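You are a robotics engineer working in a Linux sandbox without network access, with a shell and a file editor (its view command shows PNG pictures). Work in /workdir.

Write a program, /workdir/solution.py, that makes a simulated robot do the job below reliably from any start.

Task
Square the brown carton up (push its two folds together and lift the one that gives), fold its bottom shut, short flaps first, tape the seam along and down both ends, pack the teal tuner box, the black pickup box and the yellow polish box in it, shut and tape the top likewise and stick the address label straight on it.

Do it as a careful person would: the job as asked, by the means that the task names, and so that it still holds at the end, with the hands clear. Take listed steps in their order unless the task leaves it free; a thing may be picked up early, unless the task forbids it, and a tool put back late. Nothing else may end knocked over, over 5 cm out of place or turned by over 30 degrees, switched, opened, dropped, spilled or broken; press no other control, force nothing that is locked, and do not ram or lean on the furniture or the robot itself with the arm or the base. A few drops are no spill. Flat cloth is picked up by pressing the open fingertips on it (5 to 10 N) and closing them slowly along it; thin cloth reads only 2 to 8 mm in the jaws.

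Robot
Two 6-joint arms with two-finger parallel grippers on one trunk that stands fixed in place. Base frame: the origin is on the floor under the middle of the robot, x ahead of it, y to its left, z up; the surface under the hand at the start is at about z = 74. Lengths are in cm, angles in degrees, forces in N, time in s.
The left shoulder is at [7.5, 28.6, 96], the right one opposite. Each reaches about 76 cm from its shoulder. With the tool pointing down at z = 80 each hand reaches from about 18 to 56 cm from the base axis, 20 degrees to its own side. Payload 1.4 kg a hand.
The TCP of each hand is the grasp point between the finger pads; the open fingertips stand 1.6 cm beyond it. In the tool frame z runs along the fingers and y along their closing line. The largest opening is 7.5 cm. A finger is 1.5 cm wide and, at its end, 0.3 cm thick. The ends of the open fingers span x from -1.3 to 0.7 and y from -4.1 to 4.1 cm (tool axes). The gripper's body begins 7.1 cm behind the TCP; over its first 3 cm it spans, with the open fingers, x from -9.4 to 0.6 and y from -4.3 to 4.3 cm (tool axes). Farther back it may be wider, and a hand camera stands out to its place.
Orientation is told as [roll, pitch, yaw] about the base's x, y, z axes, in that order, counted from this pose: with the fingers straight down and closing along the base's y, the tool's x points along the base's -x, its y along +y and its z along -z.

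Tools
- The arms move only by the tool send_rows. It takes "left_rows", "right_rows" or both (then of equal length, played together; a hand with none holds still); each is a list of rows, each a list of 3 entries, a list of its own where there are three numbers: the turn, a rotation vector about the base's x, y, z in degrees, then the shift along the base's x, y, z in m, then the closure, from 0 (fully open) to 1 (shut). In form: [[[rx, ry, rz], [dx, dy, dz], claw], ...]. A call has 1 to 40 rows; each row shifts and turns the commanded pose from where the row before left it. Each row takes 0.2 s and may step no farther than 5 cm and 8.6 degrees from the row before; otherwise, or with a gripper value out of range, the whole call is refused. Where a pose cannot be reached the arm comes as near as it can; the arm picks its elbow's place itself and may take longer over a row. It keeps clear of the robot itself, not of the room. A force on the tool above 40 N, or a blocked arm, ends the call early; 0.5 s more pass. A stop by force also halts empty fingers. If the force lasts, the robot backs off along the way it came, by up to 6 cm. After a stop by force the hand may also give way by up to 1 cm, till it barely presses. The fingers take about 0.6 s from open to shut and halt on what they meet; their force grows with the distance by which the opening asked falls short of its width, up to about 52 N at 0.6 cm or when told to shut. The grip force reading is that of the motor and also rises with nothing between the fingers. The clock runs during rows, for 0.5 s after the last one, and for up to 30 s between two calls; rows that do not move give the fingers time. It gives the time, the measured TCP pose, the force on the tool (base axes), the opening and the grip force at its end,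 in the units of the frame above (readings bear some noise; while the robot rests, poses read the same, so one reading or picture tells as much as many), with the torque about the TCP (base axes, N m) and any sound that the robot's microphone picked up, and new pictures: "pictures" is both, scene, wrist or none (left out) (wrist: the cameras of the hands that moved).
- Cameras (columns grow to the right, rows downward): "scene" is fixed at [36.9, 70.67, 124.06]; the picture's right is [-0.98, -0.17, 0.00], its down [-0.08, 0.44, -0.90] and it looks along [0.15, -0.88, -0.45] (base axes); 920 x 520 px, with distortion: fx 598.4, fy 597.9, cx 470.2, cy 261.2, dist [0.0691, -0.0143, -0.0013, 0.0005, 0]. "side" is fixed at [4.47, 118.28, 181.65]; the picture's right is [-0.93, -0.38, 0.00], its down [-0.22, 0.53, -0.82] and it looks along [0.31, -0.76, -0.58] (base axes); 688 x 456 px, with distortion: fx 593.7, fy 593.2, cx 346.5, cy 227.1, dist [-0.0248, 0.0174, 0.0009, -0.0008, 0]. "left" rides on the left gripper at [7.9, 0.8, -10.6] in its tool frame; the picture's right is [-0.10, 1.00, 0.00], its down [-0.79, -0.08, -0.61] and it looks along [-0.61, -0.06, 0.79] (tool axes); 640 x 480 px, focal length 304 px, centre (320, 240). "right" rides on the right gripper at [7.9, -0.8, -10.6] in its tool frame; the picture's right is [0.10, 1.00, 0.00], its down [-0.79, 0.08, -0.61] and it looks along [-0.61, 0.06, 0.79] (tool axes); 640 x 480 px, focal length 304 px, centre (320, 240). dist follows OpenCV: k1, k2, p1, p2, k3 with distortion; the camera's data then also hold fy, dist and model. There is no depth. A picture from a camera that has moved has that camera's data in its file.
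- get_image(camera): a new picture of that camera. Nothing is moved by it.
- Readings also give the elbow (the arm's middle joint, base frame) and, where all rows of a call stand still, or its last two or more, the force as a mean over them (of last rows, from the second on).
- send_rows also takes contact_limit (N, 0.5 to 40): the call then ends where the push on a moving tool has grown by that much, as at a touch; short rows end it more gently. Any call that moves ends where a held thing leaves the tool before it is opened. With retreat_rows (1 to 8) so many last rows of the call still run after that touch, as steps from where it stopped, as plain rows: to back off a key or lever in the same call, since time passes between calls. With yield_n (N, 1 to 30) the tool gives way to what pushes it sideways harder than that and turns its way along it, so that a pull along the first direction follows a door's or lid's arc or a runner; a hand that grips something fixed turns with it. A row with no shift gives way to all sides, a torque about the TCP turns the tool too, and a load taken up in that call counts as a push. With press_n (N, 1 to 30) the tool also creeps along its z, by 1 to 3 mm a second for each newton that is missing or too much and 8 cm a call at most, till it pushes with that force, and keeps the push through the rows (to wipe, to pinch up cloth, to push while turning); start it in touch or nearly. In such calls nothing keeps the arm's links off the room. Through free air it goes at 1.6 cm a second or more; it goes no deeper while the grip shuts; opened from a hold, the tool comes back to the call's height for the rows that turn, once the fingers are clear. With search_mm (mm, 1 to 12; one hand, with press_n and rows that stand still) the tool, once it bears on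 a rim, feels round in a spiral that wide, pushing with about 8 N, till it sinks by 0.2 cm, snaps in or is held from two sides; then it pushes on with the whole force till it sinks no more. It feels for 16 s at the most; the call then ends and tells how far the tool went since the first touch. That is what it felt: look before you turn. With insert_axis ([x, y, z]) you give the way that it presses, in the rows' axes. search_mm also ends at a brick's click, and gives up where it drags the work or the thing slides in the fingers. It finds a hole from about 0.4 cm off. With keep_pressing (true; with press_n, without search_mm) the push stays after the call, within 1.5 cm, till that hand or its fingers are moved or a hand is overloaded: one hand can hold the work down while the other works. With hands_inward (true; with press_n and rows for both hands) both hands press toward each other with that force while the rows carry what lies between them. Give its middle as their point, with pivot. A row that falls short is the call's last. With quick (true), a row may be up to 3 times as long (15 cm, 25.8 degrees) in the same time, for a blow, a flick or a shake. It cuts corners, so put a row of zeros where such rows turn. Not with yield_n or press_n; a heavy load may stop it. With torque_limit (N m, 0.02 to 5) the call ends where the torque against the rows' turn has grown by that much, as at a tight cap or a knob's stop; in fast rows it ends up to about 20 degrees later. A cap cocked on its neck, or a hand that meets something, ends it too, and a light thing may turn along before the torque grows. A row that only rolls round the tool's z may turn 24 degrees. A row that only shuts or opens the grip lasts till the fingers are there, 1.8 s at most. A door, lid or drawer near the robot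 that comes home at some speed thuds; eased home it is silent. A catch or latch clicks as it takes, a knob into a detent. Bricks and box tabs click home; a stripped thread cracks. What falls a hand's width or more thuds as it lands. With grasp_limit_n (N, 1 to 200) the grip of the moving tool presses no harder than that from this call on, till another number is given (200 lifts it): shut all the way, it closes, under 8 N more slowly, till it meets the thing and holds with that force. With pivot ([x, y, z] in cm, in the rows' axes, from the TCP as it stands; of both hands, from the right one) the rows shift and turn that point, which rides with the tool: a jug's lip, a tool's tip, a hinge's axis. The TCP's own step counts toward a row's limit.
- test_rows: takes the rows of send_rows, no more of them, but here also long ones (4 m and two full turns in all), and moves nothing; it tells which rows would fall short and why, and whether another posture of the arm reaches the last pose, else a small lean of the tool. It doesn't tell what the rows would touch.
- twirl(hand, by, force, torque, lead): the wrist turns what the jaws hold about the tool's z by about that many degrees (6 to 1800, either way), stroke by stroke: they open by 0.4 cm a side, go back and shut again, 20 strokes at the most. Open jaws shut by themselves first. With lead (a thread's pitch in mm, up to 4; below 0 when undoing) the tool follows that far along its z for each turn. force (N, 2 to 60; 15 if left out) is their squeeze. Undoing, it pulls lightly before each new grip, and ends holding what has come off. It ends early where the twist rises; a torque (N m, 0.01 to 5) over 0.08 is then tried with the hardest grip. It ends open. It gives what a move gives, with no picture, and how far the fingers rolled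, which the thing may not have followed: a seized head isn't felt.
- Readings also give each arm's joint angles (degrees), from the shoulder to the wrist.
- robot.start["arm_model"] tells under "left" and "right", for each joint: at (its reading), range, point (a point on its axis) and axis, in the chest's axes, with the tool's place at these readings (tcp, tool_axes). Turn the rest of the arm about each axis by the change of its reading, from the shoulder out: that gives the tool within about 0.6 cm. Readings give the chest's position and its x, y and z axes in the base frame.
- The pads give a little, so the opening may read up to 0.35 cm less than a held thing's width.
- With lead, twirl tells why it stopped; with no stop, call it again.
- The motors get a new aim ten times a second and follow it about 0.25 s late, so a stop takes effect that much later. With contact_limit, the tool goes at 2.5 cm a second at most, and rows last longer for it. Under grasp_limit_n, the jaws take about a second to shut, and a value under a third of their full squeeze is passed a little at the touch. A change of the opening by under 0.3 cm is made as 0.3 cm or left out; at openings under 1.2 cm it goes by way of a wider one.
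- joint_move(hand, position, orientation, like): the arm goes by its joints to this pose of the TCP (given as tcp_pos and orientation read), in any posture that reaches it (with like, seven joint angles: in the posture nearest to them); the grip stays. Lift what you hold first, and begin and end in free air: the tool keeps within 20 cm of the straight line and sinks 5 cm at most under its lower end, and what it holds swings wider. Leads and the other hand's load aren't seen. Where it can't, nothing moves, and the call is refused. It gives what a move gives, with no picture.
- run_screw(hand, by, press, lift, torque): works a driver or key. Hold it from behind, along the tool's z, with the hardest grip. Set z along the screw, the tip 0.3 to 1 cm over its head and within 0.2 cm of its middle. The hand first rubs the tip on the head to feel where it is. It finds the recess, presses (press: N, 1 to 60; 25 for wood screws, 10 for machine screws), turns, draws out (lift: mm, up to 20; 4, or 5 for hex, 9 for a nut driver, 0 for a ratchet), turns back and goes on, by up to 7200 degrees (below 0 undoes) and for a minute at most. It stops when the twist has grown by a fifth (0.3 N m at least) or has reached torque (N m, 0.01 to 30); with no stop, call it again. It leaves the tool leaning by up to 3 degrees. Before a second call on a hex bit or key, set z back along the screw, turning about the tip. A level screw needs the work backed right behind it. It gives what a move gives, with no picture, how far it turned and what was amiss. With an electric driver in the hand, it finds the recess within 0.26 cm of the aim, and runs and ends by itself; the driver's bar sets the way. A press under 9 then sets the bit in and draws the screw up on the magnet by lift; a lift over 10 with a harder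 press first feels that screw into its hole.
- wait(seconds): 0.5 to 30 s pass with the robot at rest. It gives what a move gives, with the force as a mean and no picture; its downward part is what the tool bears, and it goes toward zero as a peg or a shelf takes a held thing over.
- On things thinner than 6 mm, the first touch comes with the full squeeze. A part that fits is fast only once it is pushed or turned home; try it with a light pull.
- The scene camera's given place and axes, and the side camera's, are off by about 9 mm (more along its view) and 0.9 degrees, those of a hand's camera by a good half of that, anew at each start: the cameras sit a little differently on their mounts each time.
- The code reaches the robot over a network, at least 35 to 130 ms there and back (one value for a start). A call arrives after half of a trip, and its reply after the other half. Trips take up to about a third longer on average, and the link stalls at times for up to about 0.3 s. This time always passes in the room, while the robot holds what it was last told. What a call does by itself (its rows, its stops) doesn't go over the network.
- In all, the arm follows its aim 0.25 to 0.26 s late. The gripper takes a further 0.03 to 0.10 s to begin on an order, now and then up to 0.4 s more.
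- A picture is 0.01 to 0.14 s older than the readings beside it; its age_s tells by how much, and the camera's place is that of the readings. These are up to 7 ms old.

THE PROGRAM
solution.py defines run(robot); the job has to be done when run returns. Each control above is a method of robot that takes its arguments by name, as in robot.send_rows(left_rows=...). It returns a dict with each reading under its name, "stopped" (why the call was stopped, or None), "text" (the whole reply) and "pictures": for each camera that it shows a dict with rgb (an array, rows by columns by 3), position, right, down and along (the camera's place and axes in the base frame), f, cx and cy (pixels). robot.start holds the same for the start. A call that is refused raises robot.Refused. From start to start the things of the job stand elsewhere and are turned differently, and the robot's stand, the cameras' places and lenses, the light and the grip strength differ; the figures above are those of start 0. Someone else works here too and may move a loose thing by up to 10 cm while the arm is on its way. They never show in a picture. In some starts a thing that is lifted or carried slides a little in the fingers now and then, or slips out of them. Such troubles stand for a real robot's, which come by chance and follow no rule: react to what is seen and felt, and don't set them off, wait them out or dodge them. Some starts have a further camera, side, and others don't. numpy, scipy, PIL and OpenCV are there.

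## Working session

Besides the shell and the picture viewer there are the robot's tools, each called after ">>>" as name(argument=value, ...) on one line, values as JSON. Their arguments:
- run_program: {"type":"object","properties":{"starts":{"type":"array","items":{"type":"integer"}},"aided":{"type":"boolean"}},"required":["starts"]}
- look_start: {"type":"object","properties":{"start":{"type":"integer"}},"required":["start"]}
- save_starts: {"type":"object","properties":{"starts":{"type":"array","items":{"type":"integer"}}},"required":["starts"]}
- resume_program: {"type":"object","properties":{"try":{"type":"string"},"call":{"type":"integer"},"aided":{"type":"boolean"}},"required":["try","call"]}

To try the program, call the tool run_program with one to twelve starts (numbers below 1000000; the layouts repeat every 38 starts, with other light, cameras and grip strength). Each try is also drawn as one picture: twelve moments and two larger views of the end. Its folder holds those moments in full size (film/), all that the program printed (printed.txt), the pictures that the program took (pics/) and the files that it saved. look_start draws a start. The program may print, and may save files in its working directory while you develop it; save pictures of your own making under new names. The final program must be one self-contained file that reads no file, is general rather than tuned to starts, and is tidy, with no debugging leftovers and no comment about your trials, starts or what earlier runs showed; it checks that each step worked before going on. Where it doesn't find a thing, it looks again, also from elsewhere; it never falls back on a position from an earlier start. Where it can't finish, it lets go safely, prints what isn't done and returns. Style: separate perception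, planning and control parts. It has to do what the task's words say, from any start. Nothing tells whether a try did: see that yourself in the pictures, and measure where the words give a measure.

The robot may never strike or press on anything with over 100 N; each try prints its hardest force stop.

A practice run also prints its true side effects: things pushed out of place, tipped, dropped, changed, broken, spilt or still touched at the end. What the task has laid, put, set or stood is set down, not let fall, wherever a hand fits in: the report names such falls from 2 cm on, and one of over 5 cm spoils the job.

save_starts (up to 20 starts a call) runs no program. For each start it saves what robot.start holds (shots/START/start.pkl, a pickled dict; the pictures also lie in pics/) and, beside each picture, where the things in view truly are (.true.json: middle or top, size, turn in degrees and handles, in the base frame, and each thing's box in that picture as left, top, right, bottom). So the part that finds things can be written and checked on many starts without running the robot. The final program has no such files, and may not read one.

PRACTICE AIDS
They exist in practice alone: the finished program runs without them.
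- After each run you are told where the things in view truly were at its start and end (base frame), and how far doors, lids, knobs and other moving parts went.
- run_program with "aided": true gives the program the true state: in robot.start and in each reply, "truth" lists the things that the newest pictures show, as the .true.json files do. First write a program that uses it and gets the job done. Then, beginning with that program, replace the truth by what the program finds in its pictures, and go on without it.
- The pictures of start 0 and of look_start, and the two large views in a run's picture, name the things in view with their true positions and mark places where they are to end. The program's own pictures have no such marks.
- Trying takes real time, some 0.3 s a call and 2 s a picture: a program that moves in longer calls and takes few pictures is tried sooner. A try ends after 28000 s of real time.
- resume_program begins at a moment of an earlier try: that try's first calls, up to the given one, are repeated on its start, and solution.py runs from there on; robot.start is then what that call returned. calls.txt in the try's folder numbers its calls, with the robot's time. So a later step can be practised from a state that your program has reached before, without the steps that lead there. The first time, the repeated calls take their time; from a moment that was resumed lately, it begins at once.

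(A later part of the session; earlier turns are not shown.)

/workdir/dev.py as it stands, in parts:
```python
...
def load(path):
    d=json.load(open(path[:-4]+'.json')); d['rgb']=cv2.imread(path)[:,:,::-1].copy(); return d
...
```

```bash
cd /workdir && cat src/x_dev.py | head -120; cat b.sh; cat exp/all.py; cat exp/e41.py | head -50; cat runs/107_start227/pics/394_right.json
```

```text
# ---- development helpers (not part of the final program)
import resource, time, pickle, os, sys, traceback
np.set_printoptions(precision=1, suppress=True, linewidth=200)
_LOG = open("log.txt", "w")
def log(*a):
    print(*[round(float(x), 2) if isinstance(x, (float, np.floating)) else x for x in a], file=_LOG, flush=True)
_KINDS = {c.__name__: c for c in (Pose, Block, Drum, Aim, ArmModel, Carton)}
def plain(o):
    if type(o).__name__ in _KINDS: return {"__k": type(o).__name__, **{k: plain(v) for k, v in vars(o).items()}}
    if isinstance(o, dict): return {k: plain(v) for k, v in o.items()}
    if isinstance(o, (list, tuple)): return type(o)(plain(v) for v in o)
    return o
def unplain(o):
    if isinstance(o, dict) and "__k" in o:
        r = object.__new__(_KINDS[o["__k"]]); vars(r).update({k: unplain(v) for k, v in o.items() if k != "__k"}); return r
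    if isinstance(o, dict): return {k: unplain(v) for k, v in o.items()}
    if isinstance(o, (list, tuple)): return type(o)(unplain(v) for v in o)
    return o
def _data(o): return {k: plain(v) for k, v in vars(o).items() if k not in ("robot", "room", "arms", "eyes", "reply", "random", "views", "things") and not isinstance(v, Skill) and not callable(v) or isinstance(v, Pose)}
def _parts(job): return dict(job=job, arms=job.arms, room=job.room, eyes=job.eyes, **{k: v for k, v in vars(job).items() if isinstance(v, Skill)})
class Spy:
    def __init__(s, robot):
        s.robot, s.start, s.Refused, s.n, s.truth, s.arms, s.wall, s.offset = robot, robot.start, robot.Refused, 0, {}, None, None, np.zeros(3)
        s.take(robot.start); s.dump = open("replies.pkl", "wb"); s.shots = open("shots.pkl", "wb"); s.pics = 0
    def take(s, r):
        for t in r.get("truth", []) or []:
            s.truth[t["name"]] = dict(t, n=s.n)
            if t["name"].endswith("wall"): s.axis = np.array(t["axis"]); s.wall = round(180 - t["now"], 1) if "back" in t["name"] else t["now"]
    def get_image(s, **k):
        r = s.robot.get_image(**k); s.n += 1; s.take(r); return r
    def wait(s, **k):
        s.n += 1; return s.robot.wait(**k)
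    def send_rows(s, **k):
        r = s.robot.send_rows(**k); s.n += 1; s.take(r)
        pickle.dump((s.n, {a: b for a, b in r.items() if a != "pictures"}, dict(s.truth)), s.dump); s.dump.flush()
        line = f"#{s.n} t{r['t']:.0f}"
        for h in SIDE:
            if h + "_rows" in k:
                P = s.arms.models[h].tool(np.delete(np.array(r[h + "_joint angles"], float), 2))
                line += f" {h[0]} {P(FINGERTIP)} F{np.linalg.norm(r[h + '_force']):.0f} g{r[h + '_finger_gap']}"
        extra = [l[:160] for l in r["text"].split("\n") if l and not l.startswith(("t:", "left_", "right_", "chest", "left joints", "right joints", "truth", "stops so far"))]
        log(line, "w", s.wall, r["stopped"] or "", *extra)
        return r
    def carton(s):
        c = s.truth["brown carton"]; ey = -unit(s.axis); ex = turn(Z, c["yaw"]) @ X; ex = unit(ex - ey * (ex @ ey)); ez = np.cross(ex, ey)
        w = math.radians(s.wall)
        return Pose(np.array(c["centre"]) + s.offset + ez * (0.17 + 8 * math.sin(w)) + ex * 8 * math.cos(w), np.column_stack([ex, -ez, ey]))
    def state(s, cam="scene"):
        if cam: s.get_image(camera=cam)
        T = s.truth
        if "brown carton" not in T or s.wall is None: return
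        K = s.carton(); now = lambda end: [round(T.get(f"brown carton {w} {end} flap", {}).get("now", -99)) for w in ("left", "right", "front", "back")]
        log("   TRUE", K.p, round(K.yaw % 180, 1), "up", round(math.degrees(math.acos(np.clip(K.R[2, 2], -1, 1)))), "wall", s.wall, "B", now("bottom"), "T", now("top"))
def watch(cls, name, after=None, before=None):
    f = getattr(cls, name)
    def g(self, *a, **k):
        if before: before(self, *a, **k)
        r = f(self, *a, **k)
        if after: after(self, r, *a, **k)
        return r
    setattr(cls, name, g)
def watch_fn(name, after):
    f = globals()[name]
    def g(*a, **k):
        t = time.process_time(); r = f(*a, **k); after(r, time.process_time() - t, *a, **k); return r
    globals()[name] = g
TRUE_NAMES = {CARTON: ("brown carton", 0, 360), GUN: ("red tape gun", 0, 360), LABEL: ("address label", 90, 360), **{n: (n, 0, 180) for n in BOXES}}
def rig(robot, resume=None):
    spy = Spy(robot); job = Job(spy); spy.arms = job.arms
    if resume:
        state = pickle.load(open("/workdir/runs/" + resume + ".pkl", "rb")); spy.n, spy.offset = state["n"], state["offset"]; spy.truth = {**state["truth"], **spy.truth}
        for k, o in _parts(job).items(): vars(o).update(unplain(state.get(k, {})))
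    def shot(arms, v, *a, **k):
        pickle.dump(dict(n=spy.n, hand=v.hand, readings=v.readings, gap=v.gap, balls=v.balls, f=v.f, centre=v.centre, errors=arms.models[v.hand].errors,
                         jpg=cv2.imencode(".png", v.rgb)[1] if spy.n < 0 else None, truth=dict(spy.truth), offset=spy.offset), spy.shots); spy.shots.flush()
    watch(Arms, "look", shot)
    def noted(eyes, r, name, pose):
        tn, dy, per = TRUE_NAMES[name]; t = spy.truth.get(tn)
        if t: log("   note", name, pose.p[:2], round(pose.yaw), "err", (pose.p - t["centre"] - spy.offset)[:2], round(wrap(pose.yaw - t["yaw"] - dy, per), 1))
    watch(Eyes, "note", noted)
    watch(Eyes, "slip", lambda eyes, r, v: log("   slip", r.p, round(r.gap(Pose())[1], 1), "roller", (TAPING_GRASP @ r @ TAPING_GRASP.inv())(ROLLER) - ROLLER))
    watch(Eyes, "label", lambda eyes, r: log("   label seen", r and (eyes.carton.pose.inv()(r.p), round(wrap(r.yaw - eyes.carton.pose.yaw, 180), 1))))
    def surveyed(eyes, r):
        d = [eyes.places[n].p - spy.truth[t[0]]["centre"] for n, t in TRUE_NAMES.items() if t[0] in spy.truth]
        if d: spy.offset = np.median(d, axis=0) * (1, 1, 0)
        log("   offset", spy.offset, "table", eyes.table.corners()[0, :2], [np.round(m.errors[:6], 1) for m in eyes.arms.models.values()])
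    watch(Eyes, "survey", surveyed)
    watch_fn("find_leaflet", lambda r, t, views, table: pickle.dump((dict(leaflet=(r.p, r.R), table=table.corners()[0, :2]), spy.truth), open("world.pkl", "wb")))
    def fitted(r, t, forms, guess, views, *a):
        K = r[1].pose; log("   SEEN", K.p, round(K.yaw % 180, 1), "shear", r[1].shear, r[2].astype(int).ravel(), "agree", r[3], "views", len(views), "cpu", t); spy.state(None)
    watch_fn("fit_carton", fitted)
    def mishap(job):
        e = sys.exc_info()[1]; log("!  MISHAP", e, [f"{f.name}:{f.lineno}" for f in traceback.extract_tb(e.__traceback__)[1:]]); spy.state()
    watch(Job, "let_go", before=mishap)
    watch(Eyes, "tape", lambda eyes, r, *a: (log("   TAPE", np.max(CONTRASTS, axis=0).round(2).tolist(), "views", len(CONTRASTS)), CONTRASTS.clear()))
    CONTRASTS = []; watch_fn("tape_contrasts", lambda r, t, *a: CONTRASTS.append(r))
    watch(Fit, "agreement", lambda fit, r, pose: spy.n > 45 and len(fit.shape.spots) and log("   agree", np.round(np.array(r) * 100)))
    return spy, job
TRIES = 4
def play(spy, job, steps):
    for step in steps.split():
        pickle.dump(dict({k: _data(o) for k, o in _parts(job).items()}, n=spy.n, offset=spy.offset, truth=spy.truth), open(f"{step}.pkl", "wb"))
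        log("==", step, "from call", spy.n, "cpu", round(time.process_time()), "MB", resource.getrusage(0).ru_maxrss // 1024)
        try: job.do(getattr(job, step.rstrip("2")), TRIES)
        except Trouble as e:
            log("!! TROUBLE", e, [f"{f.name}:{f.lineno}" for f in traceback.extract_tb(e.__traceback__)[1:]]); print("trouble in", step, e); spy.state(); return False
        except Exception:
            log(traceback.format_exc()); raise
    pickle.dump(dict({k: _data(o) for k, o in _parts(job).items()}, n=spy.n, offset=spy.offset, truth=spy.truth), open("end.pkl", "wb"))
    log("== end from call", spy.n, "cpu", round(time.process_time())); print("all done"); return True

def to_rpy(R):
    return Rotation.from_matrix(R @ TOOL_DOWN).as_euler("xyz", degrees=True)
def _strain(self, hand):
    q = self.readings(hand)
    carried = np.degrees(self.carrying(hand, q) / JOINT_STIFFNESS)
    return inverse(hand, self.command[hand]) - q - carried - self.trim[hand] - self.lag[hand] + JOINT_DROOP
def _felt(self, hand):
#!/bin/bash
cd /workdir; ./build.sh src/a_kin.py src/b_body.py src/c_calib.py src/c_view.py src/d_things.py src/e_fit.py src/e_things.py src/f_plan.py src/f2_*.py src/g_ctl.py src/g_eyes.py src/h[0-9]_*.py src/x_dev.py "$@"
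def run(robot):
    spy, job = rig(robot); hooks(spy, job); play(spy, job, ALL)
ALL = "look_round square_up stand_up fold tape turn_over pack fold2 tape2 label tidy_up"
DETAIL = False
def hooks(spy, job):
    watch(Squaring, "spread", lambda s, r: (log("   spread", r), spy.state()))
    watch_fn("plan_clamp", lambda r, t, *a: log("   clamp", *[np.round(10 * unit(a[3].push) @ a[3].pose.R) for a in r[0].values()], "->", r[1].pose.p[:2], round(r[1].pose.yaw), "cpu", t))
    watch_fn("plan_shift", lambda r, t, room, c, places: log("   shift", r[0], c.pose.p[:2], round(c.pose.yaw), "->", r[2].pose.p[:2], round(r[2].pose.yaw), "tool z", r[1]["about"][0].pose.R[:, 2], "cpu", t))
    watch_fn("plan_standing_up", lambda r, t, room, c, goal: log("   rear", r[0], c.pose.p[:2], round(c.pose.yaw + 180), "->", r[2].pose.p[:2], round(r[2].pose.yaw), "tool z", r[1]["about"][0].pose.R[:, 2], "cpu", t))
    watch_fn("plan_swing", lambda r, t, *a: r and log("   swing", r[1](ROLL)[:2], round(r[1].yaw), "cpu", t))
    watch_fn("rank_hold", lambda r, t, room, c, far: r[1] and sys._getframe(2).f_code.co_name == "plan_hold" and log("   hold ease", r[0], "lean", round(math.degrees(math.acos(-r[1][-2].pose.R[2, 2])))))
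    watch_fn("plan_work_place", lambda r, t, *a: log("   bench", r.p[:2], round(r.yaw), "cpu", t))
    for name in ("span", "far_flap", "near_flap", "hold_down"):
        watch(Folding, name, lambda s, r, *a, name=name: (log("   after", name, *[s.arms.miss(h) for h in SIDE]), spy.state()))
    watch(Taping, "stroke", lambda s, r, aims, **k: (log("   stroke miss", s.eyes.carton.pose.R.T @ s.arms.miss("left"), "R", s.eyes.carton.pose.R.T @ s.arms.miss("right"), "felt", s.eyes.carton.pose.R.T @ s.arms.felt("left")), spy.state() if DETAIL else 0))
    watch(Packing, "put_in", lambda s, r, name, aims: name in spy.truth and log("   in carton", name, s.eyes.carton.pose.inv()(spy.truth[name]["centre"] + spy.offset), spy.truth[name].get("tilt")))
    def label(s, r, *a):
        spy.get_image(camera="scene"); t = spy.truth.get("address label"); K = s.eyes.carton.pose
        if t: log("   label", K.inv()(t["centre"] + spy.offset), wrap(t["yaw"] + 90 - K.yaw, 180), t.get("tilt"))
    for name in ("peel", "lay", "press"): watch(Labelling, name, label)
{"position": [46.81, -25.81, 84.37], "right": [0.0811, 0.1287, 0.9884], "down": [-0.4402, -0.8851, 0.1514], "along": [0.8942, -0.4474, -0.0152], "f": 303.5, "cx": 320.0, "cy": 240.0, "age_s": 0.119}
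```

```bash
cd /workdir && for n in 394 396 403 405 407 409 411 430 458 467 469 471 473 475 477 496 505 507 509 511 513 515; do echo -n "$n "; python3 -c "
import json;j=json.load(open('runs/107_start227/pics/${n}_right.json'));print(j['position'],j['along'],j['right'])"; done; cat src/e_fit.py
```

```text
394 [46.81, -25.81, 84.37] [0.8942, -0.4474, -0.0152] [0.0811, 0.1287, 0.9884]
396 [48.11, -24.7, 84.47] [0.8624, -0.5059, -0.0167] [0.0858, 0.1135, 0.9898]
403 [47.36, -24.87, 84.59] [0.8601, -0.5091, -0.0321] [0.0997, 0.106, 0.9894]
405 [48.7, -25.55, 84.58] [0.8707, -0.4916, -0.0167] [0.0862, 0.1191, 0.9892]
407 [47.04, -25.68, 84.56] [0.8766, -0.4806, -0.0234] [0.0929, 0.1214, 0.9883]
409 [49.01, -25.67, 84.59] [0.8734, -0.4866, -0.0156] [0.0867, 0.1239, 0.9885]
411 [47.42, -24.84, 84.54] [0.8703, -0.4919, -0.0238] [0.0941, 0.1186, 0.9884]
430 [49.68, -24.22, 84.54] [0.8526, -0.5221, -0.0226] [0.0925, 0.1082, 0.9898]
458 [49.65, -24.0, 84.42] [0.8543, -0.5193, -0.0229] [0.0927, 0.1089, 0.9898]
467 [48.85, -24.0, 84.27] [0.8504, -0.5254, -0.0267] [0.094, 0.1018, 0.9903]
469 [50.39, -25.0, 84.25] [0.8619, -0.5068, -0.0186] [0.0874, 0.1123, 0.9899]
471 [47.86, -24.08, 84.28] [0.8544, -0.5189, -0.0268] [0.0984, 0.111, 0.9889]
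473 [50.11, -24.0, 84.47] [0.8469, -0.5315, -0.0194] [0.0908, 0.1084, 0.9899]
475 [47.81, -24.35, 84.32] [0.8591, -0.5112, -0.0244] [0.0926, 0.1084, 0.9897]
477 [49.64, -24.24, 84.5] [0.8442, -0.5356, -0.0196] [0.09, 0.1057, 0.9903]
496 [48.95, -24.19, 84.48] [0.8608, -0.5086, -0.0191] [0.0887, 0.113, 0.9896]
505 [48.13, -24.29, 84.19] [0.8648, -0.5017, -0.0203] [0.0907, 0.1164, 0.989]
507 [49.58, -23.55, 84.5] [0.836, -0.5482, -0.0209] [0.0906, 0.1003, 0.9908]
509 [47.73, -24.21, 84.13] [0.8605, -0.509, -0.02] [0.0893, 0.112, 0.9897]
511 [50.17, -23.96, 84.4] [0.8377, -0.5457, -0.0224] [0.0945, 0.1043, 0.9901]
513 [47.99, -24.79, 84.19] [0.876, -0.4819, -0.021] [0.0897, 0.1199, 0.9888]
515 [49.95, -24.98, 84.33] [0.8643, -0.5026, -0.0177] [0.0875, 0.1157, 0.9894]


# ---------------------------------------------------------------- perception: fitting shapes to pictures

class Shape:
    """What a thing looks like: solid blocks, points on its edges with their directions, and points of known tints."""

    def __init__(self):
        self.blocks = []
        self.rims, self.runs, self.spots, self.tints = np.zeros((0, 3)), np.zeros((0, 3)), np.zeros((0, 3)), np.zeros(0, int)

    def curve(self, points):
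        points = np.asarray(points, float)
        self.rims, self.runs = np.vstack([self.rims, (points[1:] + points[:-1]) / 2]), np.vstack([self.runs, np.diff(points, axis=0)])
        return self

    def paint(self, points, tint):
        if tint:
            self.spots, self.tints = np.vstack([self.spots, points]), np.append(self.tints, [list(TINTS).index(tint)] * len(points))
        return self

    def solid(self, block, tint, spacing=1.0):
        """Adds a block, its edges and the tint of its faces."""
        self.blocks.append(block)
        for axis in range(3):
            along, first, second = np.roll(np.diag(block.size / 2), -axis, axis=0)
            count = int(block.size[axis] / spacing + 0.5)
            for a, b in itertools.product((1, -1), repeat=2) if count else ():
                self.curve(block.pose(np.outer(np.linspace(-1, 1, count + 1), along) + a * first + b * second))
            counts = [int(2 * np.linalg.norm(half) / (2 * spacing) + 0.5) for half in (first, second)]
            face = [a * first + b * second for a, b in itertools.product(*[(np.arange(n) * 2 + 1 - n) / max(n, 1) for n in counts])]
            for side in (1, -1) if face else ():
                self.paint(block.pose(np.array(face) + side * along), tint)
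        return self

    def shown(self, view, pose, screens=()):
        """Which of the edge points and of the tinted points neither the thing itself nor other blocks hide from a camera."""
        points, eye = np.vstack([self.rims, self.spots]), pose.inv()(view.pose.p)
        hidden = np.zeros(len(points), bool)
        for block in self.blocks + [screen.on(pose.inv()) for screen in screens]:
            hidden |= block.crossed(points, eye)
        return ~hidden[:len(self.rims)], ~hidden[len(self.rims):]


class Fit:
    """Moves a shape in the plane of its x and y axes till it agrees best with some views."""

    def __init__(self, shape, views, screens=()):
        self.shape, self.views, self.screens = shape, views, screens

    def votes(self, view, pose, moves, level):
        """What a view holds at the edge points and at the tinted points, for each move (x, y, turn) from a pose."""
        rims, spots = self.shape.shown(view, pose, self.screens)
        points = np.vstack([self.shape.rims[rims], self.shape.spots[spots]]).astype(np.float32)
        seen = view.pose.inv() @ pose
        run = view.pixels(seen(self.shape.rims[rims] + self.shape.runs[rims] / 10)) - view.pixels(seen(self.shape.rims[rims]))
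        across = edge_turn(run)
        turns, which = np.unique(moves[:, 2], return_inverse=True)
        turned = np.array([points @ (seen.R @ turn(Z, angle)).T for angle in turns], np.float32)
        pixels = view.pixels(turned[which] + (moves[:, :2] @ seen.R.T[:2] + seen.p).astype(np.float32)[:, None])
        return (view.read(view.edges(level), across, pixels[:, :len(across)]),
                view.read(view.tints(), self.shape.tints[spots], pixels[:, len(across):]))

    def scores(self, pose, moves=np.zeros((1, 3)), level=0):
        votes = [self.votes(view, pose, moves, level) for view in self.views]
        return sum(edges.sum(axis=1) + 0.5 * tints.sum(axis=1) for edges, tints in votes) / 100

    def best_move(self, pose, shifts, turns, level):
        moves = np.array(list(itertools.product(shifts, shifts, turns)), float)
        scores = self.scores(pose, moves, level)
        x, y, angle = moves[scores.argmax()]
        return scores.max(), pose @ Pose((x, y, 0), turn(Z, angle))

    def polish(self, pose, stages=((1, 0.45), (0, 0.2), (0, 0.08))):
        lever = np.linalg.norm(self.shape.rims[:, :2], axis=1).mean()
        for level, step in stages:
            steps = np.array((0, -1, 1, -2, 2)) * step
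            score, pose = self.best_move(pose, steps, np.degrees(steps / lever), level)
        return score, pose

    def search(self, guess, reach, swing):
        """The best pose within some cm and degrees of a guess."""
        lever = np.linalg.norm(self.shape.rims[:, :2], axis=1).mean()
        turns = np.linspace(-swing, swing, 2 * math.ceil(math.radians(swing) * lever / 0.9) + 1)
        shifts = np.arange(-math.ceil(reach), math.ceil(reach) + 1)
        rough = sorted((self.best_move(guess @ Pose(R=turn(Z, angle)), shifts, [0], 2) for angle in turns), key=lambda item: -item[0])
        return max((self.polish(pose) for _, pose in rough[:4]), key=lambda item: item[0])[1]

    def agreement(self, pose):
        """How well the edges and the tints are borne out, from -1 to 1 each."""
        votes = [self.votes(view, pose, np.zeros((1, 3)), 0) for view in self.views]
        return [float(part.sum()) / 100 / (np.count_nonzero(part) + 10) for part in map(np.hstack, zip(*votes))]

    def soundness(self, pose):
        edges, tints = self.agreement(pose)
        return edges + tints / 4

    def seen(self, pose):
        """How many of the edge points the views show."""
        return sum(np.count_nonzero(self.votes(view, pose, np.zeros((1, 3)), 0)[0]) for view in self.views)


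def best_views(shape, pose, views, count):
    """Those views that show most of a shape, and from near."""
    def worth(view):
        return view.sees(pose(shape.rims)).sum() / max(np.linalg.norm(view.pose.p - pose.p), 25) ** 0.7

    return sorted(views, key=worth, reverse=True)[:count]
```

```bash
cd /workdir && for f in runs/09[6-9]_*/log.txt runs/10[0-2]_*/log.txt; do if grep -q "== label" $f; then echo "## $f $(grep -m1 'note.*label' $f | sed 's/.*note//') $(grep -m1 offset $f | cut -c1-32)"; sed -n '/== label/,/   label /p' $f | grep "note\|MISHAP\| g0\.[0-9]\| g-0" | cut -c1-110 | head -12; fi; done 2>/dev/null | cut -c1-150 | head -230
```

```text
## runs/096_start57/log.txt  address label [ 67.4 -29.2] -10 err [-0.1 -0.5] -0.2    offset [-0.2 -0.5  0. ] table
   note address label [ 67.1 -29.2] -10 err [-0.2 -0. ] -0.3
   note address label [ 67.4 -29.2] -10 err [0. 0.] -0.2
#379 t765 r [ 63.5 -28.6  82.1] F5 g0.02 w 89.8 
#380 t767 r [ 61.2 -28.3  82.7] F3 g0.02 w 89.8 
#381 t769 r [ 57.2 -27.7  89. ] F4 g0.02 w 89.8 
## runs/096_start58/log.txt  address label [ 65.6 -27.9] -26 err [0.2 0.5] -0.6    offset [0.2 0.4 0. ] table [ 
   note address label [ 65.5 -28. ] -25 err [-0.1 -0.1] 0.2
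   note address label [ 65.6 -27.9] -26 err [-0.  0.] -0.6
#409 t848 r [ 62.2 -26.   82.4] F7 g0.03 w 90.3 
#410 t850 r [ 59.9 -25.   82.6] F4 g0.03 w 90.3 
#411 t853 r [ 56.4 -23.1  89. ] F3 g0.03 w 90.3 
## runs/096_start68/log.txt  address label [ 66.9 -31.1] 14 err [0.3 0.4] 1.1    offset [0.3 0.2 0. ] table [ 
   note address label [ 66.8 -31.3] 12 err [-0.1  0. ] -0.6
   note address label [ 66.9 -31.1] 14 err [0.1 0.2] 1.1
#454 t926 r [ 63.  -32.8  82.2] F4 g0.03 w 90.6 
#455 t927 r [ 61.  -33.3  83. ] F4 g0.03 w 90.6 
#456 t930 r [ 57.  -34.3  89.1] F4 g0.03 w 90.6 
## runs/096_start69/log.txt  address label [ 70. -37.] -9 err [0.1 0.1] 0.1    offset [ 0.1 -0.1  0. ] table
   note address label [ 69.8 -36.9] -8 err [-0.2  0.2] 1.2
   note address label [ 70. -37.] -9 err [0.  0.1] 0.1
#418 t850 r [ 65.9 -36.6  81.8] F6 g0.02 w 89.8 
#419 t851 r [ 63.8 -36.4  82.7] F4 g0.02 w 89.8 
#420 t854 r [ 59.9 -35.8  89.3] F4 g0.02 w 89.8 
## runs/096_start70/log.txt  address label [ 64.8 -32.3] 17 err [0.2 0.1] 0.6    offset [ 0.1 -0.   0. ] table
   note address label [ 64.6 -32.5] 16 err [-0.1 -0.1] 0.4
   note address label [ 64.8 -32.3] 17 err [0.1 0.1] 0.6
#406 t821 r [ 61.  -33.7  82.1] F4 g0.03 w 90.1 
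#407 t823 r [ 58.9 -34.1  82.7] F4 g0.02 w 90.1 
#408 t826 r [ 55.  -35.5  89. ] F5 g0.02 w 90.1 
## runs/096_start71/log.txt  address label [ 60.9 -32.1] -12 err [ 0.2 -0.2] 1.3    offset [ 0.1 -0.2  0. ] table
   note address label [ 60.5 -31.9] -12 err [-0.3  0.3] 1.1
   note address label [ 60.9 -32.1] -12 err [0.1 0.1] 1.3
#363 t736 r [ 57.  -31.5  82.1] F5 g0.03 w 89.6 
#364 t738 r [ 54.8 -30.9  82.7] F5 g0.03 w 89.6 
#365 t740 r [ 50.8 -30.1  89.1] F3 g0.03 w 89.6 
## runs/096_start72/log.txt  address label [ 53.9 -33. ] 4 err [ 0.1 -0. ] 0.9    offset [ 0.1 -0.   0. ] table
   note address label [ 54.4 -32.7] 3 err [0.5 0.3] 0.4
   note address label [ 53.9 -33. ] 4 err [-0. -0.] 0.9
#369 t742 r [ 50.2 -33.1  82.7] F3 g0.02 w 90.3 stopped in row 1 (right hand): the force on the tool passed it
!  MISHAP the right arm was stopped ['label:2991', 'g:3076', 'peel:2855', 'grip:2010', 'play:1981']
#373 t745 r [ 50.2 -33.1  82.7] F3 g0.02 w 90.3 
#374 t747 r [ 45.6 -33.5  88.8] F4 g0.02 w 90.3 
#375 t751 r [ 30.5 -31.9 102.1] F2 g0.02 w 90.3 
#376 t752 r [ 30.8 -31.9 102.6] F1 g0.02 w 90.3 
#381 t759 r [ 35.4 -10.5  97.5] F4 g0.02 w 90.3 
#386 t767 r [39.4 -6.4 97.2] F4 g0.02 w 90.3 
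#388 t769 r [ 30.6 -32.1 102.6] F3 g0.02 w 90.3 
## runs/096_start74/log.txt  address label [ 62.7 -29.3] -5 err [-0.2 -0.2] -0.2    offset [-0.1 -0.2  0. ] table
   note address label [ 62.7 -29.4] -6 err [-0.1 -0.1] -1.1
   note address label [ 62.7 -29.3] -5 err [-0.1 -0. ] -0.2
#362 t761 r [ 58.7 -29.1  82.2] F5 g0.01 w 89.7 
   note address label [ 63.3 -29.4] -6 err [0.4 0. ] -1.0
   note address label [ 62.7 -29.3] -5 err [-0.2  0.1] -0.2
#374 t773 r [ 57.9 -29.1  82.4] F5 g0.01 w 89.7 
   note address label [ 63.3 -29.5] -6 err [ 1.8 -0.2] -1.0
   note address label [ 62.7 -29.3] -5 err [ 1.2 -0. ] -0.2
#384 t784 r [ 57.1 -29.   82.3] F5 g0.01 w 89.7 
   note address label [ 63.4 -29.5] -7 err [ 1.6 -0.3] -1.9
   note address label [ 62.7 -29.3] -5 err [ 0.9 -0.1] -0.2
#395 t795 r [ 55.9 -28.9  80.9] F2 g0.0 w 89.7 
## runs/097_start105/log.txt  address label [ 67.6 -37.4] -19 err [-0.2  0.4] -0.3    offset [-0.2  0.6  0. ] table
   note address label [ 67.6 -37.7] -20 err [ 0.  -0.5] -1.5
   note address label [ 67.6 -37.4] -19 err [ 0.  -0.2] -0.3
#357 t730 r [ 63.9 -36.4  82.1] F5 g0.01 w 89.4 
#358 t732 r [ 61.8 -35.7  82.9] F5 g0.01 w 89.4 
#359 t735 r [ 58.  -34.5  89.1] F4 g0.01 w 89.4 
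## runs/097_start111/log.txt  address label [ 63.4 -32.8] 0 err [-0.1  0.2] 0.5    offset [-0.2  0.2  0. ] table
   note address label [ 63.  -32.9] 0 err [-0.3 -0.1] -0.2
   note address label [ 63.4 -32.8] 0 err [ 0. -0.] 0.5
#365 t734 r [ 59.3 -33.   82. ] F5 g0.03 w 90.6 
#366 t736 r [ 57.  -33.1  82.8] F3 g0.03 w 90.6 
#367 t738 r [ 53.1 -33.1  89.2] F4 g0.03 w 90.6 
## runs/097_start112/log.txt  address label [ 62.8 -29.3] -5 err [-0.1 -0.2] -0.4    offset [-0.1 -0.2  0. ] table
   note address label [ 62.6 -29.2] -5 err [-0.2  0.1] -0.4
   note address label [ 62.8 -29.3] -5 err [ 0. -0.] -0.4
#375 t775 r [ 58.9 -29.3  82.2] F3 g0.03 w 89.7 
#376 t777 r [ 56.7 -29.   83. ] F3 g0.03 w 89.7 
#377 t780 r [ 52.7 -28.8  89.3] F3 g0.03 w 89.7 
## runs/097_start76/log.txt  address label [ 73.  -29.4] -18 err [0.3 0.5] 0.3    offset [0.  0.3 0. ] table [ 
   note address label [ 71.8 -29.1] -18 err [-0.9  0.5] -0.1
   note address label [ 72.7 -29.5] -19 err [-0.   0.1] -0.5
   note address label [ 71.9 -29.1] -19 err [-0.8  0.5] -1.0
   note address label [ 72.7 -29.5] -19 err [-0.   0.1] -0.5
#397 t780 r [ 68.6 -28.3  81.8] F5 g0.02 w 90.2 
#398 t781 r [ 66.7 -27.7  82.7] F4 g0.02 w 90.2 
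#399 t784 r [ 63.  -26.3  89.3] F3 g0.02 w 90.2 
## runs/097_start78/log.txt  address label [ 70.1 -28. ] 13 err [0.6 0.2] 0.1    offset [0.2 0.1 0. ] table [ 
   note address label [ 70.8 -28.5] 11 err [ 1.1 -0.4] -2.1
   note address label [ 70.1 -28. ] 13 err [0.4 0.1] 0.1
#392 t799 r [ 66.2 -29.2  82. ] F8 g0.02 w 90.5 
#393 t801 r [ 64.  -29.8  82.7] F3 g0.02 w 90.5 
#394 t803 r [ 60.1 -30.7  89.3] F5 g0.02 w 90.5 
## runs/097_start88/log.txt  address label [ 69.8 -43.1] 12 err [-0.1  0.2] -0.5    offset [-0.1  0.1  0. ] table
   note address label [ 69.6 -43. ] 12 err [-0.2  0.2] -0.3
   note address label [ 69.8 -43.1] 12 err [0.  0.1] -0.5
#353 t705 r [ 65.9 -44.   81.9] F4 g0.03 w 89.7 
#354 t707 r [ 63.9 -44.4  82.7] F4 g0.03 w 89.7 
#355 t709 r [ 60.1 -45.2  89.2] F5 g0.03 w 89.7 
## runs/098_start113/log.txt  address label [ 69.3 -29.8] 8 err [-0.5 -0.2] 0.1    offset [-0.5  0.   0. ] table
   note address label [ 69.8 -29.9] 8 err [ 0.5 -0.3] 0.4
   note address label [ 69.3 -29.8] 8 err [ 0.  -0.2] 0.1
#371 t748 r [ 65.3 -30.7  81.9] F2 g0.03 w 89.6 
#372 t749 r [ 63.1 -31.2  82.7] F5 g0.03 w 89.6 
#373 t752 r [ 59.1 -31.6  89.1] F4 g0.03 w 89.6 
## runs/098_start131/log.txt  address label [ 63.2 -31.9] -30 err [ 0.6 -0.2] 0.8    offset [ 0.4 -0.5  0. ] table
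   note address label [ 63.2 -32.3] -32 err [ 0.2 -0.1] -0.6
   note address label [ 63.2 -31.9] -30 err [0.2 0.3] 0.8
#378 t759 r [ 59.6 -30.1  82.2] F8 g0.03 w 89.3 
#379 t760 r [ 57.5 -29.   82.8] F4 g0.03 w 89.3 
#380 t763 r [ 54.2 -27.1  89.2] F5 g0.03 w 89.3 
## runs/098_start148/log.txt  address label [ 53.8 -33.1] 4 err [ 0.  -0.1] 0.9    offset [ 0.1 -0.1  0. ] table
   note address label [ 53.9 -33.1] 3 err [ 0. -0.] 0.2
   note address label [ 53.8 -33.1] 4 err [-0.1  0. ] 0.9
#419 t819 r [ 50.2 -33.1  82.6] F8 g0.03 w 89.5 
#420 t821 r [ 47.6 -33.2  82.7] F4 g0.03 w 89.5 
#421 t824 r [ 43.5 -33.5  89.2] F4 g0.03 w 89.5 
## runs/098_start77/log.txt  address label [ 54.9 -39. ] 20 err [0.1 0.2] 0.1    offset [-0.   0.1  0. ] table
   note address label [ 55.1 -39.3] 19 err [ 0.3 -0.2] -1.5
   note address label [ 54.9 -39. ] 20 err [0.1 0.1] 0.1
#396 t760 r [ 51.2 -41.   82.2] F6 g0.02 w 89.6 
#397 t762 r [ 49.1 -41.8  82.8] F6 g0.02 w 89.6 
#398 t765 r [ 45.5 -43.3  89.2] F2 g0.02 w 89.6 
## runs/098_start79/log.txt  address label [ 60.  -34.3] 20 err [0.1 0.2] -0.1    offset [0.1 0.1 0. ] table [ 
   note address label [ 60.1 -34.2] 19 err [0.1 0.1] -1.0
   note address label [ 60.  -34.3] 20 err [0.1 0. ] -0.1
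#371 t747 r [ 56.3 -36.3  82.2] F5 g0.01 w 89.1 
#372 t749 r [ 54.2 -36.7  82.9] F4 g0.01 w 89.1 
#373 t751 r [ 50.5 -38.1  89.4] F4 g0.01 w 89.1 
## runs/098_start84/log.txt  address label [ 58.9 -41.6] 12 err [-0.  -0.5] -0.7    offset [-0.1 -0.5  0. ] table
   note address label [ 59.2 -41.9] 12 err [ 0.4 -0.4] -1.0
   note address label [ 58.9 -41.6] 12 err [ 0.1 -0. ] -0.7
#368 t732 r [ 55.  -43.1  82.3] F6 g0.03 w 89.4 
#369 t734 r [ 52.8 -43.6  82.8] F4 g0.03 w 89.4 
#370 t736 r [ 48.8 -44.4  89.2] F3 g0.03 w 89.4 
## runs/099_start118/log.txt  address label [ 63.3 -35.4] 21 err [-0.3 -0.3] -0.8    offset [-0.2 -0.4  0. ] table
   note address label [ 63.5 -35.9] 20 err [ 0.1 -0.4] -2.5
   note address label [ 63.3 -35.4] 21 err [-0.1  0. ] -0.8
#381 t777 r [ 59.7 -37.5  82.3] F5 g0.0 w 89.2 
#382 t778 r [ 57.6 -38.3  82.8] F4 g0.0 w 89.2 
#383 t781 r [ 53.8 -39.8  89.3] F5 g0.0 w 89.2 
## runs/099_start119/log.txt  address label [ 61.3 -36.3] 1 err [0.1 0.5] 1.0    offset [0.  0.3 0. ] table [ 
   note address label [ 61.  -36.5] 1 err [-0.3  0. ] 1.0
   note address label [ 61.3 -36.3] 1 err [0.  0.2] 1.0
#365 t740 r [ 57.3 -36.6  82.1] F3 g0.03 w 89.5 
#366 t741 r [ 55.  -36.7  82.9] F4 g0.03 w 89.5 
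#367 t744 r [ 51.  -36.7  89.3] F4 g0.03 w 89.5 
## runs/099_start120/log.txt  address label [ 69.1 -29.3] 12 err [0. 0.] 0.0    offset [-0. -0.  0.] table [ 
   note address label [ 69.4 -29.4] 11 err [ 0.3 -0.1] -1.0
   note address label [ 69.1 -29.3] 12 err [0. 0.] 0.0
#369 t771 r [ 65.4 -30.4  82.3] F5 g0.03 w 89.5 
#370 t772 r [ 63.1 -30.8  82.9] F4 g0.03 w 89.5 
#371 t775 r [ 59.2 -31.7  89. ] F4 g0.03 w 89.5 
## runs/099_start124/log.txt  address label [ 63.3 -33.4] -6 err [-0.5 -0.1] -0.2    offset [-0.4  0.2  0. ] table
   note address label [ 63.9 -33.8] -7 err [ 0.5 -0.7] -1.3
   note address label [ 63.3 -33.4] -6 err [-0.  -0.3] -0.2
#361 t709 r [ 59.4 -33.2  82.3] F6 g0.03 w 89.1 
#362 t711 r [ 57.3 -33.1  83.2] F4 g0.03 w 89.1 
#363 t713 r [ 53.1 -32.6  89.3] F1 g0.03 w 89.1 
## runs/099_start125/log.txt  address label [ 66.  -29.2] -17 err [0.1 0.2] -0.3    offset [0.1 0.1 0. ] table [ 
   note address label [ 66.  -29.5] -17 err [-0.1 -0.2] -0.5
   note address label [ 66.  -29.2] -17 err [-0.   0.1] -0.3
#365 t722 r [ 62.2 -28.2  82.5] F2 g0.02 w 89.5 stopped in row 1 (right hand): the force on the tool passed it
#366 t723 r [ 62.2 -28.2  82.5] F2 g0.02 w 89.5 
#367 t725 r [ 60.  -27.7  82.9] F6 g0.02 w 89.5 
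#368 t727 r [ 56.1 -26.4  89.2] F4 g0.02 w 89.5 
## runs/099_start127/log.txt  address label [ 63.6 -28.4] -10 err [-0.2 -0.1] -0.2    offset [-0.2 -0.1  0. ] table
   note address label [ 63.6 -28.6] -10 err [-0.  -0.2] 0.3
   note address label [ 63.6 -28.4] -10 err [-0. -0.] -0.2
#454 t898 r [ 59.7 -27.9  82.3] F6 g0.02 w 89.4 
#455 t900 r [ 57.5 -27.6  83. ] F5 g0.02 w 89.4 
#456 t902 r [ 53.4 -26.9  89.1] F3 g0.02 w 89.4 
## runs/099_start128/log.txt  address label [ 63.2 -31.2] -17 err [-0.1  0.1] 0.4    offset [-0.1  0.   0. ] table
   note address label [ 63.3 -31.5] -17 err [ 0.1 -0.2] -0.3
   note address label [ 63.2 -31.2] -17 err [-0.   0.1] 0.4
#353 t722 r [ 59.5 -30.2  82.3] F6 g0.03 w 89.0 
#354 t724 r [ 57.2 -29.7  82.9] F5 g0.03 w 89.0 
#355 t727 r [ 53.4 -28.6  89.2] F3 g0.03 w 89.0 
## runs/099_start132/log.txt  address label [ 63.4 -30. ] 24 err [-0.2 -0.1] -0.9    offset [-0.1 -0.1  0. ] table
   note address label [ 63.5 -30.1] 25 err [ 0.1 -0.1] -0.2
   note address label [ 63.4 -30. ] 24 err [-0. -0.] -0.9
#449 t895 r [ 59.9 -31.9  82.5] F8 g0.03 w 89.3 
#450 t896 r [ 57.8 -32.6  83.2] F6 g0.03 w 89.3 
#451 t899 r [ 54.  -34.4  89.5] F4 g0.03 w 89.3 
## runs/100_start100/log.txt  address label [ 58.2 -34.1] -5 err [0.2 0.2] 0.6    offset [0.  0.2 0. ] table [ 
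   note address label [ 58.3 -33.9] -5 err [0.3 0.2] 0.7
   note address label [ 58.2 -34.1] -5 err [ 0.2 -0. ] 0.6
#368 t753 r [ 54.3 -33.5  82.3] F2 g0.02 w 89.9 
#369 t754 r [ 52.2 -33.3  83. ] F2 g0.02 w 89.9 
#370 t757 r [ 48.2 -32.8  89.3] F4 g0.02 w 89.9 
## runs/100_start101/log.txt  address label [ 58.6 -27.5] 0 err [0.1 0.5] 0.5    offset [0.  0.4 0. ] table [ 
   note address label [ 57.7 -27.3] 1 err [-0.9  0.4] 0.9
   note address label [ 58.4 -27.5] 1 err [-0.1  0.1] 1.4
   note address label [ 57.7 -27.3] 1 err [-0.9  0.4] 0.9
#421 t833 r [ 53.3 -27.6  81.4] F11 g0.17 w 89.1 
   note address label [ 58.4 -27.5] 1 err [-0.1  0.1] 0.7
   note address label [ 57.7 -27.3] 1 err [-0.9  0.4] 0.9
#429 t841 r [ 52.6 -27.7  81.1] F1 g0.0 w 89.1 
   note address label [ 58.3 -27.6] 1 err [-0.2  0.1] 0.8
   note address label [ 57.7 -27.3] 1 err [-0.9  0.4] 0.9
#438 t851 r [ 53.2 -27.6  81.4] F10 g0.13 w 89.1 
#439 t853 r [ 51.3 -27.7  82.8] F4 g0.0 w 89.1 
#440 t855 r [ 47.2 -27.9  89. ] F4 g0.0 w 89.1 
## runs/100_start121/log.txt  address label [ 63.3 -37.7] 0 err [-0.2  0.3] 0.3    offset [-0.1  0.2  0. ] table
   note address label [ 62.8 -37.5] 0 err [-0.6  0.3] 0.3
   note address label [ 63.3 -37.7] 0 err [-0.1  0.1] 0.3
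#346 t711 r [ 59.4 -38.   82.1] F6 g0.02 w 89.2 
#347 t713 r [ 57.1 -38.1  82.7] F3 g0.02 w 89.2 
#348 t716 r [ 53.  -38.   89.2] F4 g0.02 w 89.2 
## runs/100_start129/log.txt  address label [ 63.5 -27.8] 0 err [-0.   0.2] 0.5    offset [-0.1  0.2  0. ] table
   note address label [ 63.6 -28. ] 1 err [ 0.2 -0.2] 1.4
   note address label [ 63.5 -27.8] 0 err [0.1 0. ] 0.5
#353 t715 r [ 59.5 -28.1  82.2] F6 g0.03 w 89.2 
#354 t717 r [ 57.3 -28.2  82.9] F3 g0.03 w 89.2 
#355 t720 r [ 53.4 -28.3  89.4] F4 g0.03 w 89.2 
## runs/100_start142/log.txt  address label [ 55.2 -33.1] 2 err [-0.  -0.4] 0.3    offset [-0.  -0.6  0. ] table
   note address label [ 55.4 -33.2] 3 err [0.2 0. ] 0.9
   note address label [ 55.2 -33.1] 2 err [0.  0.1] 0.3
#361 t732 r [ 51.4 -33.6  82.4] F8 g0.04 w 89.3 
#362 t734 r [ 49.  -33.7  83. ] F4 g0.04 w 89.3 
#363 t737 r [ 44.9 -33.9  89.4] F4 g0.04 w 89.3 
## runs/100_start92/log.txt  address label [ 60.4 -33.3] 4 err [-0.1 -0.5] -0.9    offset [-0.1 -0.3  0. ] table
   note address label [ 60.6 -33.5] 3 err [ 0.2 -0.5] -1.6
   note address label [ 60.4 -33.3] 4 err [ 0.  -0.2] -0.9
#355 t731 r [ 56.5 -33.8  82.2] F4 g0.03 w 89.5 
#356 t733 r [ 54.4 -34.1  83.2] F3 g0.03 w 89.5 
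#357 t736 r [ 50.4 -34.4  89.6] F5 g0.03 w 89.5 
## runs/100_start98/log.txt  address label [ 63.3 -28.3] 0 err [-0.2 -0.3] -0.3    offset [-0.2 -0.3  0. ] table
   note address label [ 63.5 -28.7] -1 err [ 0.2 -0.4] -1.1
   note address label [ 63.3 -28.3] 0 err [ 0.1 -0. ] -0.3
```

```bash
cd /workdir && cat > _p.py <<'E'
from ed import *
E
cat ed.py; cat m.sh; grep -n "stays\|def locate\|look_at" mock*.py exp/mock*.py 2>/dev/null; grep -n "stays(" src/*.py
```

```text
def sub(path, old, new, n=1):
    path = '/workdir/src/' + path + '.py' if '/' not in path and '.' not in path else path
    s = open(path).read(); assert s.count(old) >= 1, (path, old[:80]); open(path, 'w').write(s.replace(old, new) if n == 0 else s.replace(old, new, n))
def between(path, a, b, new):
    path = '/workdir/src/' + path + '.py'
    s = open(path).read(); i = s.index(a); j = s.index(b, i) if b else len(s); open(path, 'w').write(s[:i] + new + s[j:])
def app(path, new): open('/workdir/src/' + path + '.py', 'a').write(new)
#!/bin/bash
# mock on two cores: m.sh [layouts...]
cd /workdir; export OMP_NUM_THREADS=1
if [ $# = 0 ]; then A=h0; B=h1; else A=""; B=""; k=0; for i in "$@"; do if [ $((k%2)) = 0 ]; then A="$A $i"; else B="$B $i"; fi; k=$((k+1)); done; fi
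M=a python3 mock.py $A > /tmp/a.txt 2>&1 &
if [ -n "$B" ]; then M=b python3 mock.py $B > /tmp/b.txt 2>&1; else : > /tmp/b.txt; fi; wait
cat /tmp/a.txt /tmp/b.txt | grep -v "^trouble in\|^all done" | sed 's/all done//; s/trouble in \([a-z_0-9]*\) .*/\1/' | tr -d '"' | sed -z 's/\n    robot time/ t/g' | cut -c1-260
mock.py:36:    G['Eyes'].slip = lambda s, v: G['Pose'](); G['Eyes'].label = lambda s: [s.look_at(h, s.carton.pose(0, 0, 5.3), 28, drop=65) for h in G['SIDE']] and s.carton.pose
src/g_eyes.py:104:    def stays(self, name, *hands):
src/h1_carton.py:26:            if self.eyes.stays(name, hand):
src/h1_carton.py:116:            if not eyes.stays(CARTON, *SIDE):
src/h3_taping.py:19:        if not self.eyes.stays(GUN, "left"):
src/h4_packing.py:46:        if not self.eyes.stays(name, "right"):
src/h4_packing.py:134:            if not eyes.stays(LABEL, "right"):
```

```bash
cd /workdir && cat mock.py | cut -c1-260; sed -n 15,32p src/h1_carton.py; sed -n 108,122p src/h1_carton.py; sed -n 10,30p src/h3_taping.py; sed -n 52,68p src/h3_taping.py; sed -n 22,62p src/h4_packing.py
```

```text
def traceback_has(name):
    import traceback; return any(f.name == name for f in traceback.extract_stack())
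#!/usr/bin/env python3
# dry run of solution.py without physics or pictures: mock.py LAYOUT...   (eyes return what is expected)
import sys, os, pickle, numpy as np, time, glob, json
D = {}; exec(open('/workdir/dev.py').read(), D)
work = f'/tmp/mock{os.environ.get("M", "")}'; os.makedirs(work, exist_ok=True); os.chdir(work)
for lay in (D['FULL'] if sys.argv[1] == 'all' else D['FULL'][int(sys.argv[1][1])::2] if sys.argv[1][0] == 'h' else map(int, sys.argv[1:])):
    G = {'__name__': 'solution'}; exec(compile(open('/workdir/solution.py').read(), 'solution.py', 'exec'), G)
    Pose, from_rpy, to_rpy, from_rotvec, inverse, Block = (G[k] for k in 'Pose from_rpy to_rpy from_rotvec inverse Block'.split())
    r = pickle.load(open(f'/workdir/shots/{lay}/start.pkl', 'rb')); W = {k: Pose(v.p, v.R) if hasattr(v, 'R') else v for k, v in D['filled'](lay).items()}
    class Robot:
        class Refused(Exception): pass
        def __init__(s):
            s.r = dict(r, truth=[], stopped=None, text='', pictures={}); s.start = dict(s.r); s.width = {'left': 0, 'right': 0}
            s.P = {h: Pose(r[h + '_tcp_pos'], from_rpy(r[h + '_orientation'])) for h in ('left', 'right')}
        def send_rows(s, **k):
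            for h in s.P:
                rows = k.get(h + '_rows')
                if not rows: continue
                assert 1 <= len(rows) <= 40
                for w, d, c in rows:
                    assert np.linalg.norm(w) <= 8.6 and np.linalg.norm(d) <= 0.05 and 0 <= c <= 1
                    s.P[h] = Pose(s.P[h].p + 100 * np.array(d), from_rotvec(w) @ s.P[h].R)
                n = len(rows)
                s.r.update({h + '_tcp_pos': list(s.P[h].p), h + '_orientation': list(to_rpy(s.P[h].R)), h + '_joint angles': list(np.insert(inverse(h, s.P[h]), 2, 0)), h + '_finger_gap': round(7.5 * (1 - c), 2)})
            s.r['t'] += 0.2 * n + 0.6; s.r['heard'] = 'rip' if traceback_has('stroke') else ''
            return dict(s.r)
        def get_image(s, camera): return dict(s.r, pictures={camera: dict(rgb=np.zeros((480, 640, 3), np.uint8), f=304, cx=320, cy=240)})
        def wait(s, **k): return dict(s.r)
    SHEAR = [int(os.environ['SHEAR'])] if 'SHEAR' in os.environ else []
    e = W.get('table', (W['tape gun'].p[0] - 20, W['tape gun'].p[1] - 77))
    G.update(match_features=lambda v: None, calibrate=lambda v, m: {h: G['ArmModel'](h) for h in G['SIDE']}, find_table=lambda v: Block(Pose((e[0] + 50, e[1] + 100, 54)), (100, 200, 40)),
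             find_leaflet=lambda v, t: W.get('leaflet', Pose((e[0] + 41, e[1] + 49, 74))), find=lambda th, *a: W[[n for n, t in G['THINGS'].items() if t is th][0]],
             tape_contrasts=lambda *a: np.ones(15), fit_carton=lambda forms, guess, *a: (guess, forms[0][0](guess, shear=SHEAR.pop() if SHEAR and len(forms) == 2 else 0), np.array([np.broadcast_to(x, 2) for x in forms[0][2]], float), 1))
    G['Eyes'].slip = lambda s, v: G['Pose'](); G['Eyes'].label = lambda s: [s.look_at(h, s.carton.pose(0, 0, 5.3), 28, drop=65) for h in G['SIDE']] and s.carton.pose
    G['Eyes'].locate = lambda s, name, views: s.places[name]
    G['Arms'].pose = lambda s, h: s.aim[h].pose if h in getattr(s, 'aim', {}) else s.models[h].tool(s.readings(h))
    G['Squaring'].spread = lambda s: 36.4; G['Carrying'].spread = lambda s: 22.3
    exec(open('/workdir/mock_more.py').read(), G)
    t = time.time(); R = Robot(); print(lay, end=' '); G['run'](R); print('    robot time', round(R.r['t'] - r['t']), 'cpu', round(time.time() - t), [l for l in open('log.txt') if l.startswith('!!')], flush=True)
    os.rename('log.txt', f'log{lay}.txt')
        self.eyes, self.arms, self.room = eyes, eyes.arms, eyes.room

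    def spread(self):
        """How far apart the points are with which the two hands work."""
        return float(np.linalg.norm(self.arms.place("left") - self.arms.place("right")))

    def nudge(self, hand, name, plan):
        """Slides a thing out of a tight place, if there is a plan for that."""
        if plan:
            stages, there = plan
            self.arms.travel(hand, stages["above"][0])
            if self.eyes.stays(name, hand):
                for stage, pace in DRAG_PACES:
                    self.arms.move({hand: stages[stage]}, pace)
                self.eyes.note(name, there)
                self.eyes.refresh(name, hand)
        return bool(plan)

        for attempt in range(7):
            found = eyes.places[CARTON]
            stages, flat, after = plan_squaring(self.room, found, tip, attempt < 4)
            misplaced = found.gap(flat)[0] > 0.5
            if misplaced:
                stages = plan_drag(self.room, found, flat)
            for hand in SIDE:
                arms.travel(hand, stages[hand]["above"][0])
            if not eyes.stays(CARTON, *SIDE):
                continue
            if not misplaced:
                return stages, after
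            for stage, pace in DRAG_PACES:
                self.go(stages, stage, pace)
            eyes.note(CARTON, flat)
class Taping(Skill):
    """Works the tape gun with the left hand."""

    held = TAPING_GRASP

    def grasp(self, over, around):
        """Shuts the jaws on the handle, unless the gun no longer lies where it did. Returns whether they hold it."""
        arms = self.arms
        arms.travel("left", over)
        if not self.eyes.stays(GUN, "left"):
            return False
        arms.move({"left": around}, 1.5)
        arms.settle("left")
        arms.grip("left", 0.0, grasp_limit_n=FULL_GRIP)
        if not self.holds():
            self.let_go(around, over)
        return self.holds()

    def holds(self):
        return HANDLE_GAP[0] < self.arms.gap("left") < HANDLE_GAP[1]

            if plan:
                self.swing(*plan)
            elif ease >= -0.6:
                return
            elif not self.nudge("left", GUN, plan_freeing(room, gun, parks, right)):
                break
        raise Trouble("there is no room to take the tape gun")

    def pick_up(self):
        for _ in range(5):
            self.get_ready()
            if self.grasp(*taking_aims(self.eyes.places[GUN])):
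                self.carry(TAPING_GRASP)
                return self.room.blocks.pop(GUN)
        raise Trouble("the hand does not get hold of the tape gun")

    def put_back(self, home):
            self.arms.rest("left")
            left = self.arms.posture("left")
            task = plan_berths(self.room, eyes.carton, eyes.flaps, name, left), name, eyes.places[name], left
            plan = plan_packing(self.room, *task)
            if not plan and attempt < 6 and self.nudge("right", name, plan_nudge(self.room, eyes.table, *task)):
                continue
            plan = plan or plan_packing(self.room, *task, least=0.1)
            if not plan:
                raise Trouble(f"the hand has no room to take the {name}")
            grasp, pick, berth = plan
            self.way_back = pick
            try:
                if self.pick_up(name, grasp, pick):
                    self.put_in(name, berth)
            except Halted:
                self.recover(name)
        raise Trouble(f"the hand does not get the {name} into the carton")

    def holds(self, name):
        return -0.6 < self.arms.gap("right") - self.room.size(name)[1] < 0.9

    def pick_up(self, name, grasp, aims):
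        arms = self.arms
        arms.travel("right", aims[0])
        if not self.eyes.stays(name, "right"):
            return False
        arms.move({"right": aims[1]}, 1.2)
        arms.settle("right")
        arms.grip("right", 0.0, grasp_limit_n=BOX_GRIP)
        if not self.holds(name):
            if abs(arms.gap("right") - self.room.size(name)[2]) < 0.3:
                self.eyes.tip(name)
            self.let_go(aims)
            return False
        self.room.blocks.pop(name)
        arms.load["right"] = placed(box_balls(self.room.size(name)), grasp.inv())
        arms.move({"right": aims[2].changed(gap=0.0)}, 1.5)
        return True

    def let_go(self, pick):
        self.arms.unload("right")
```

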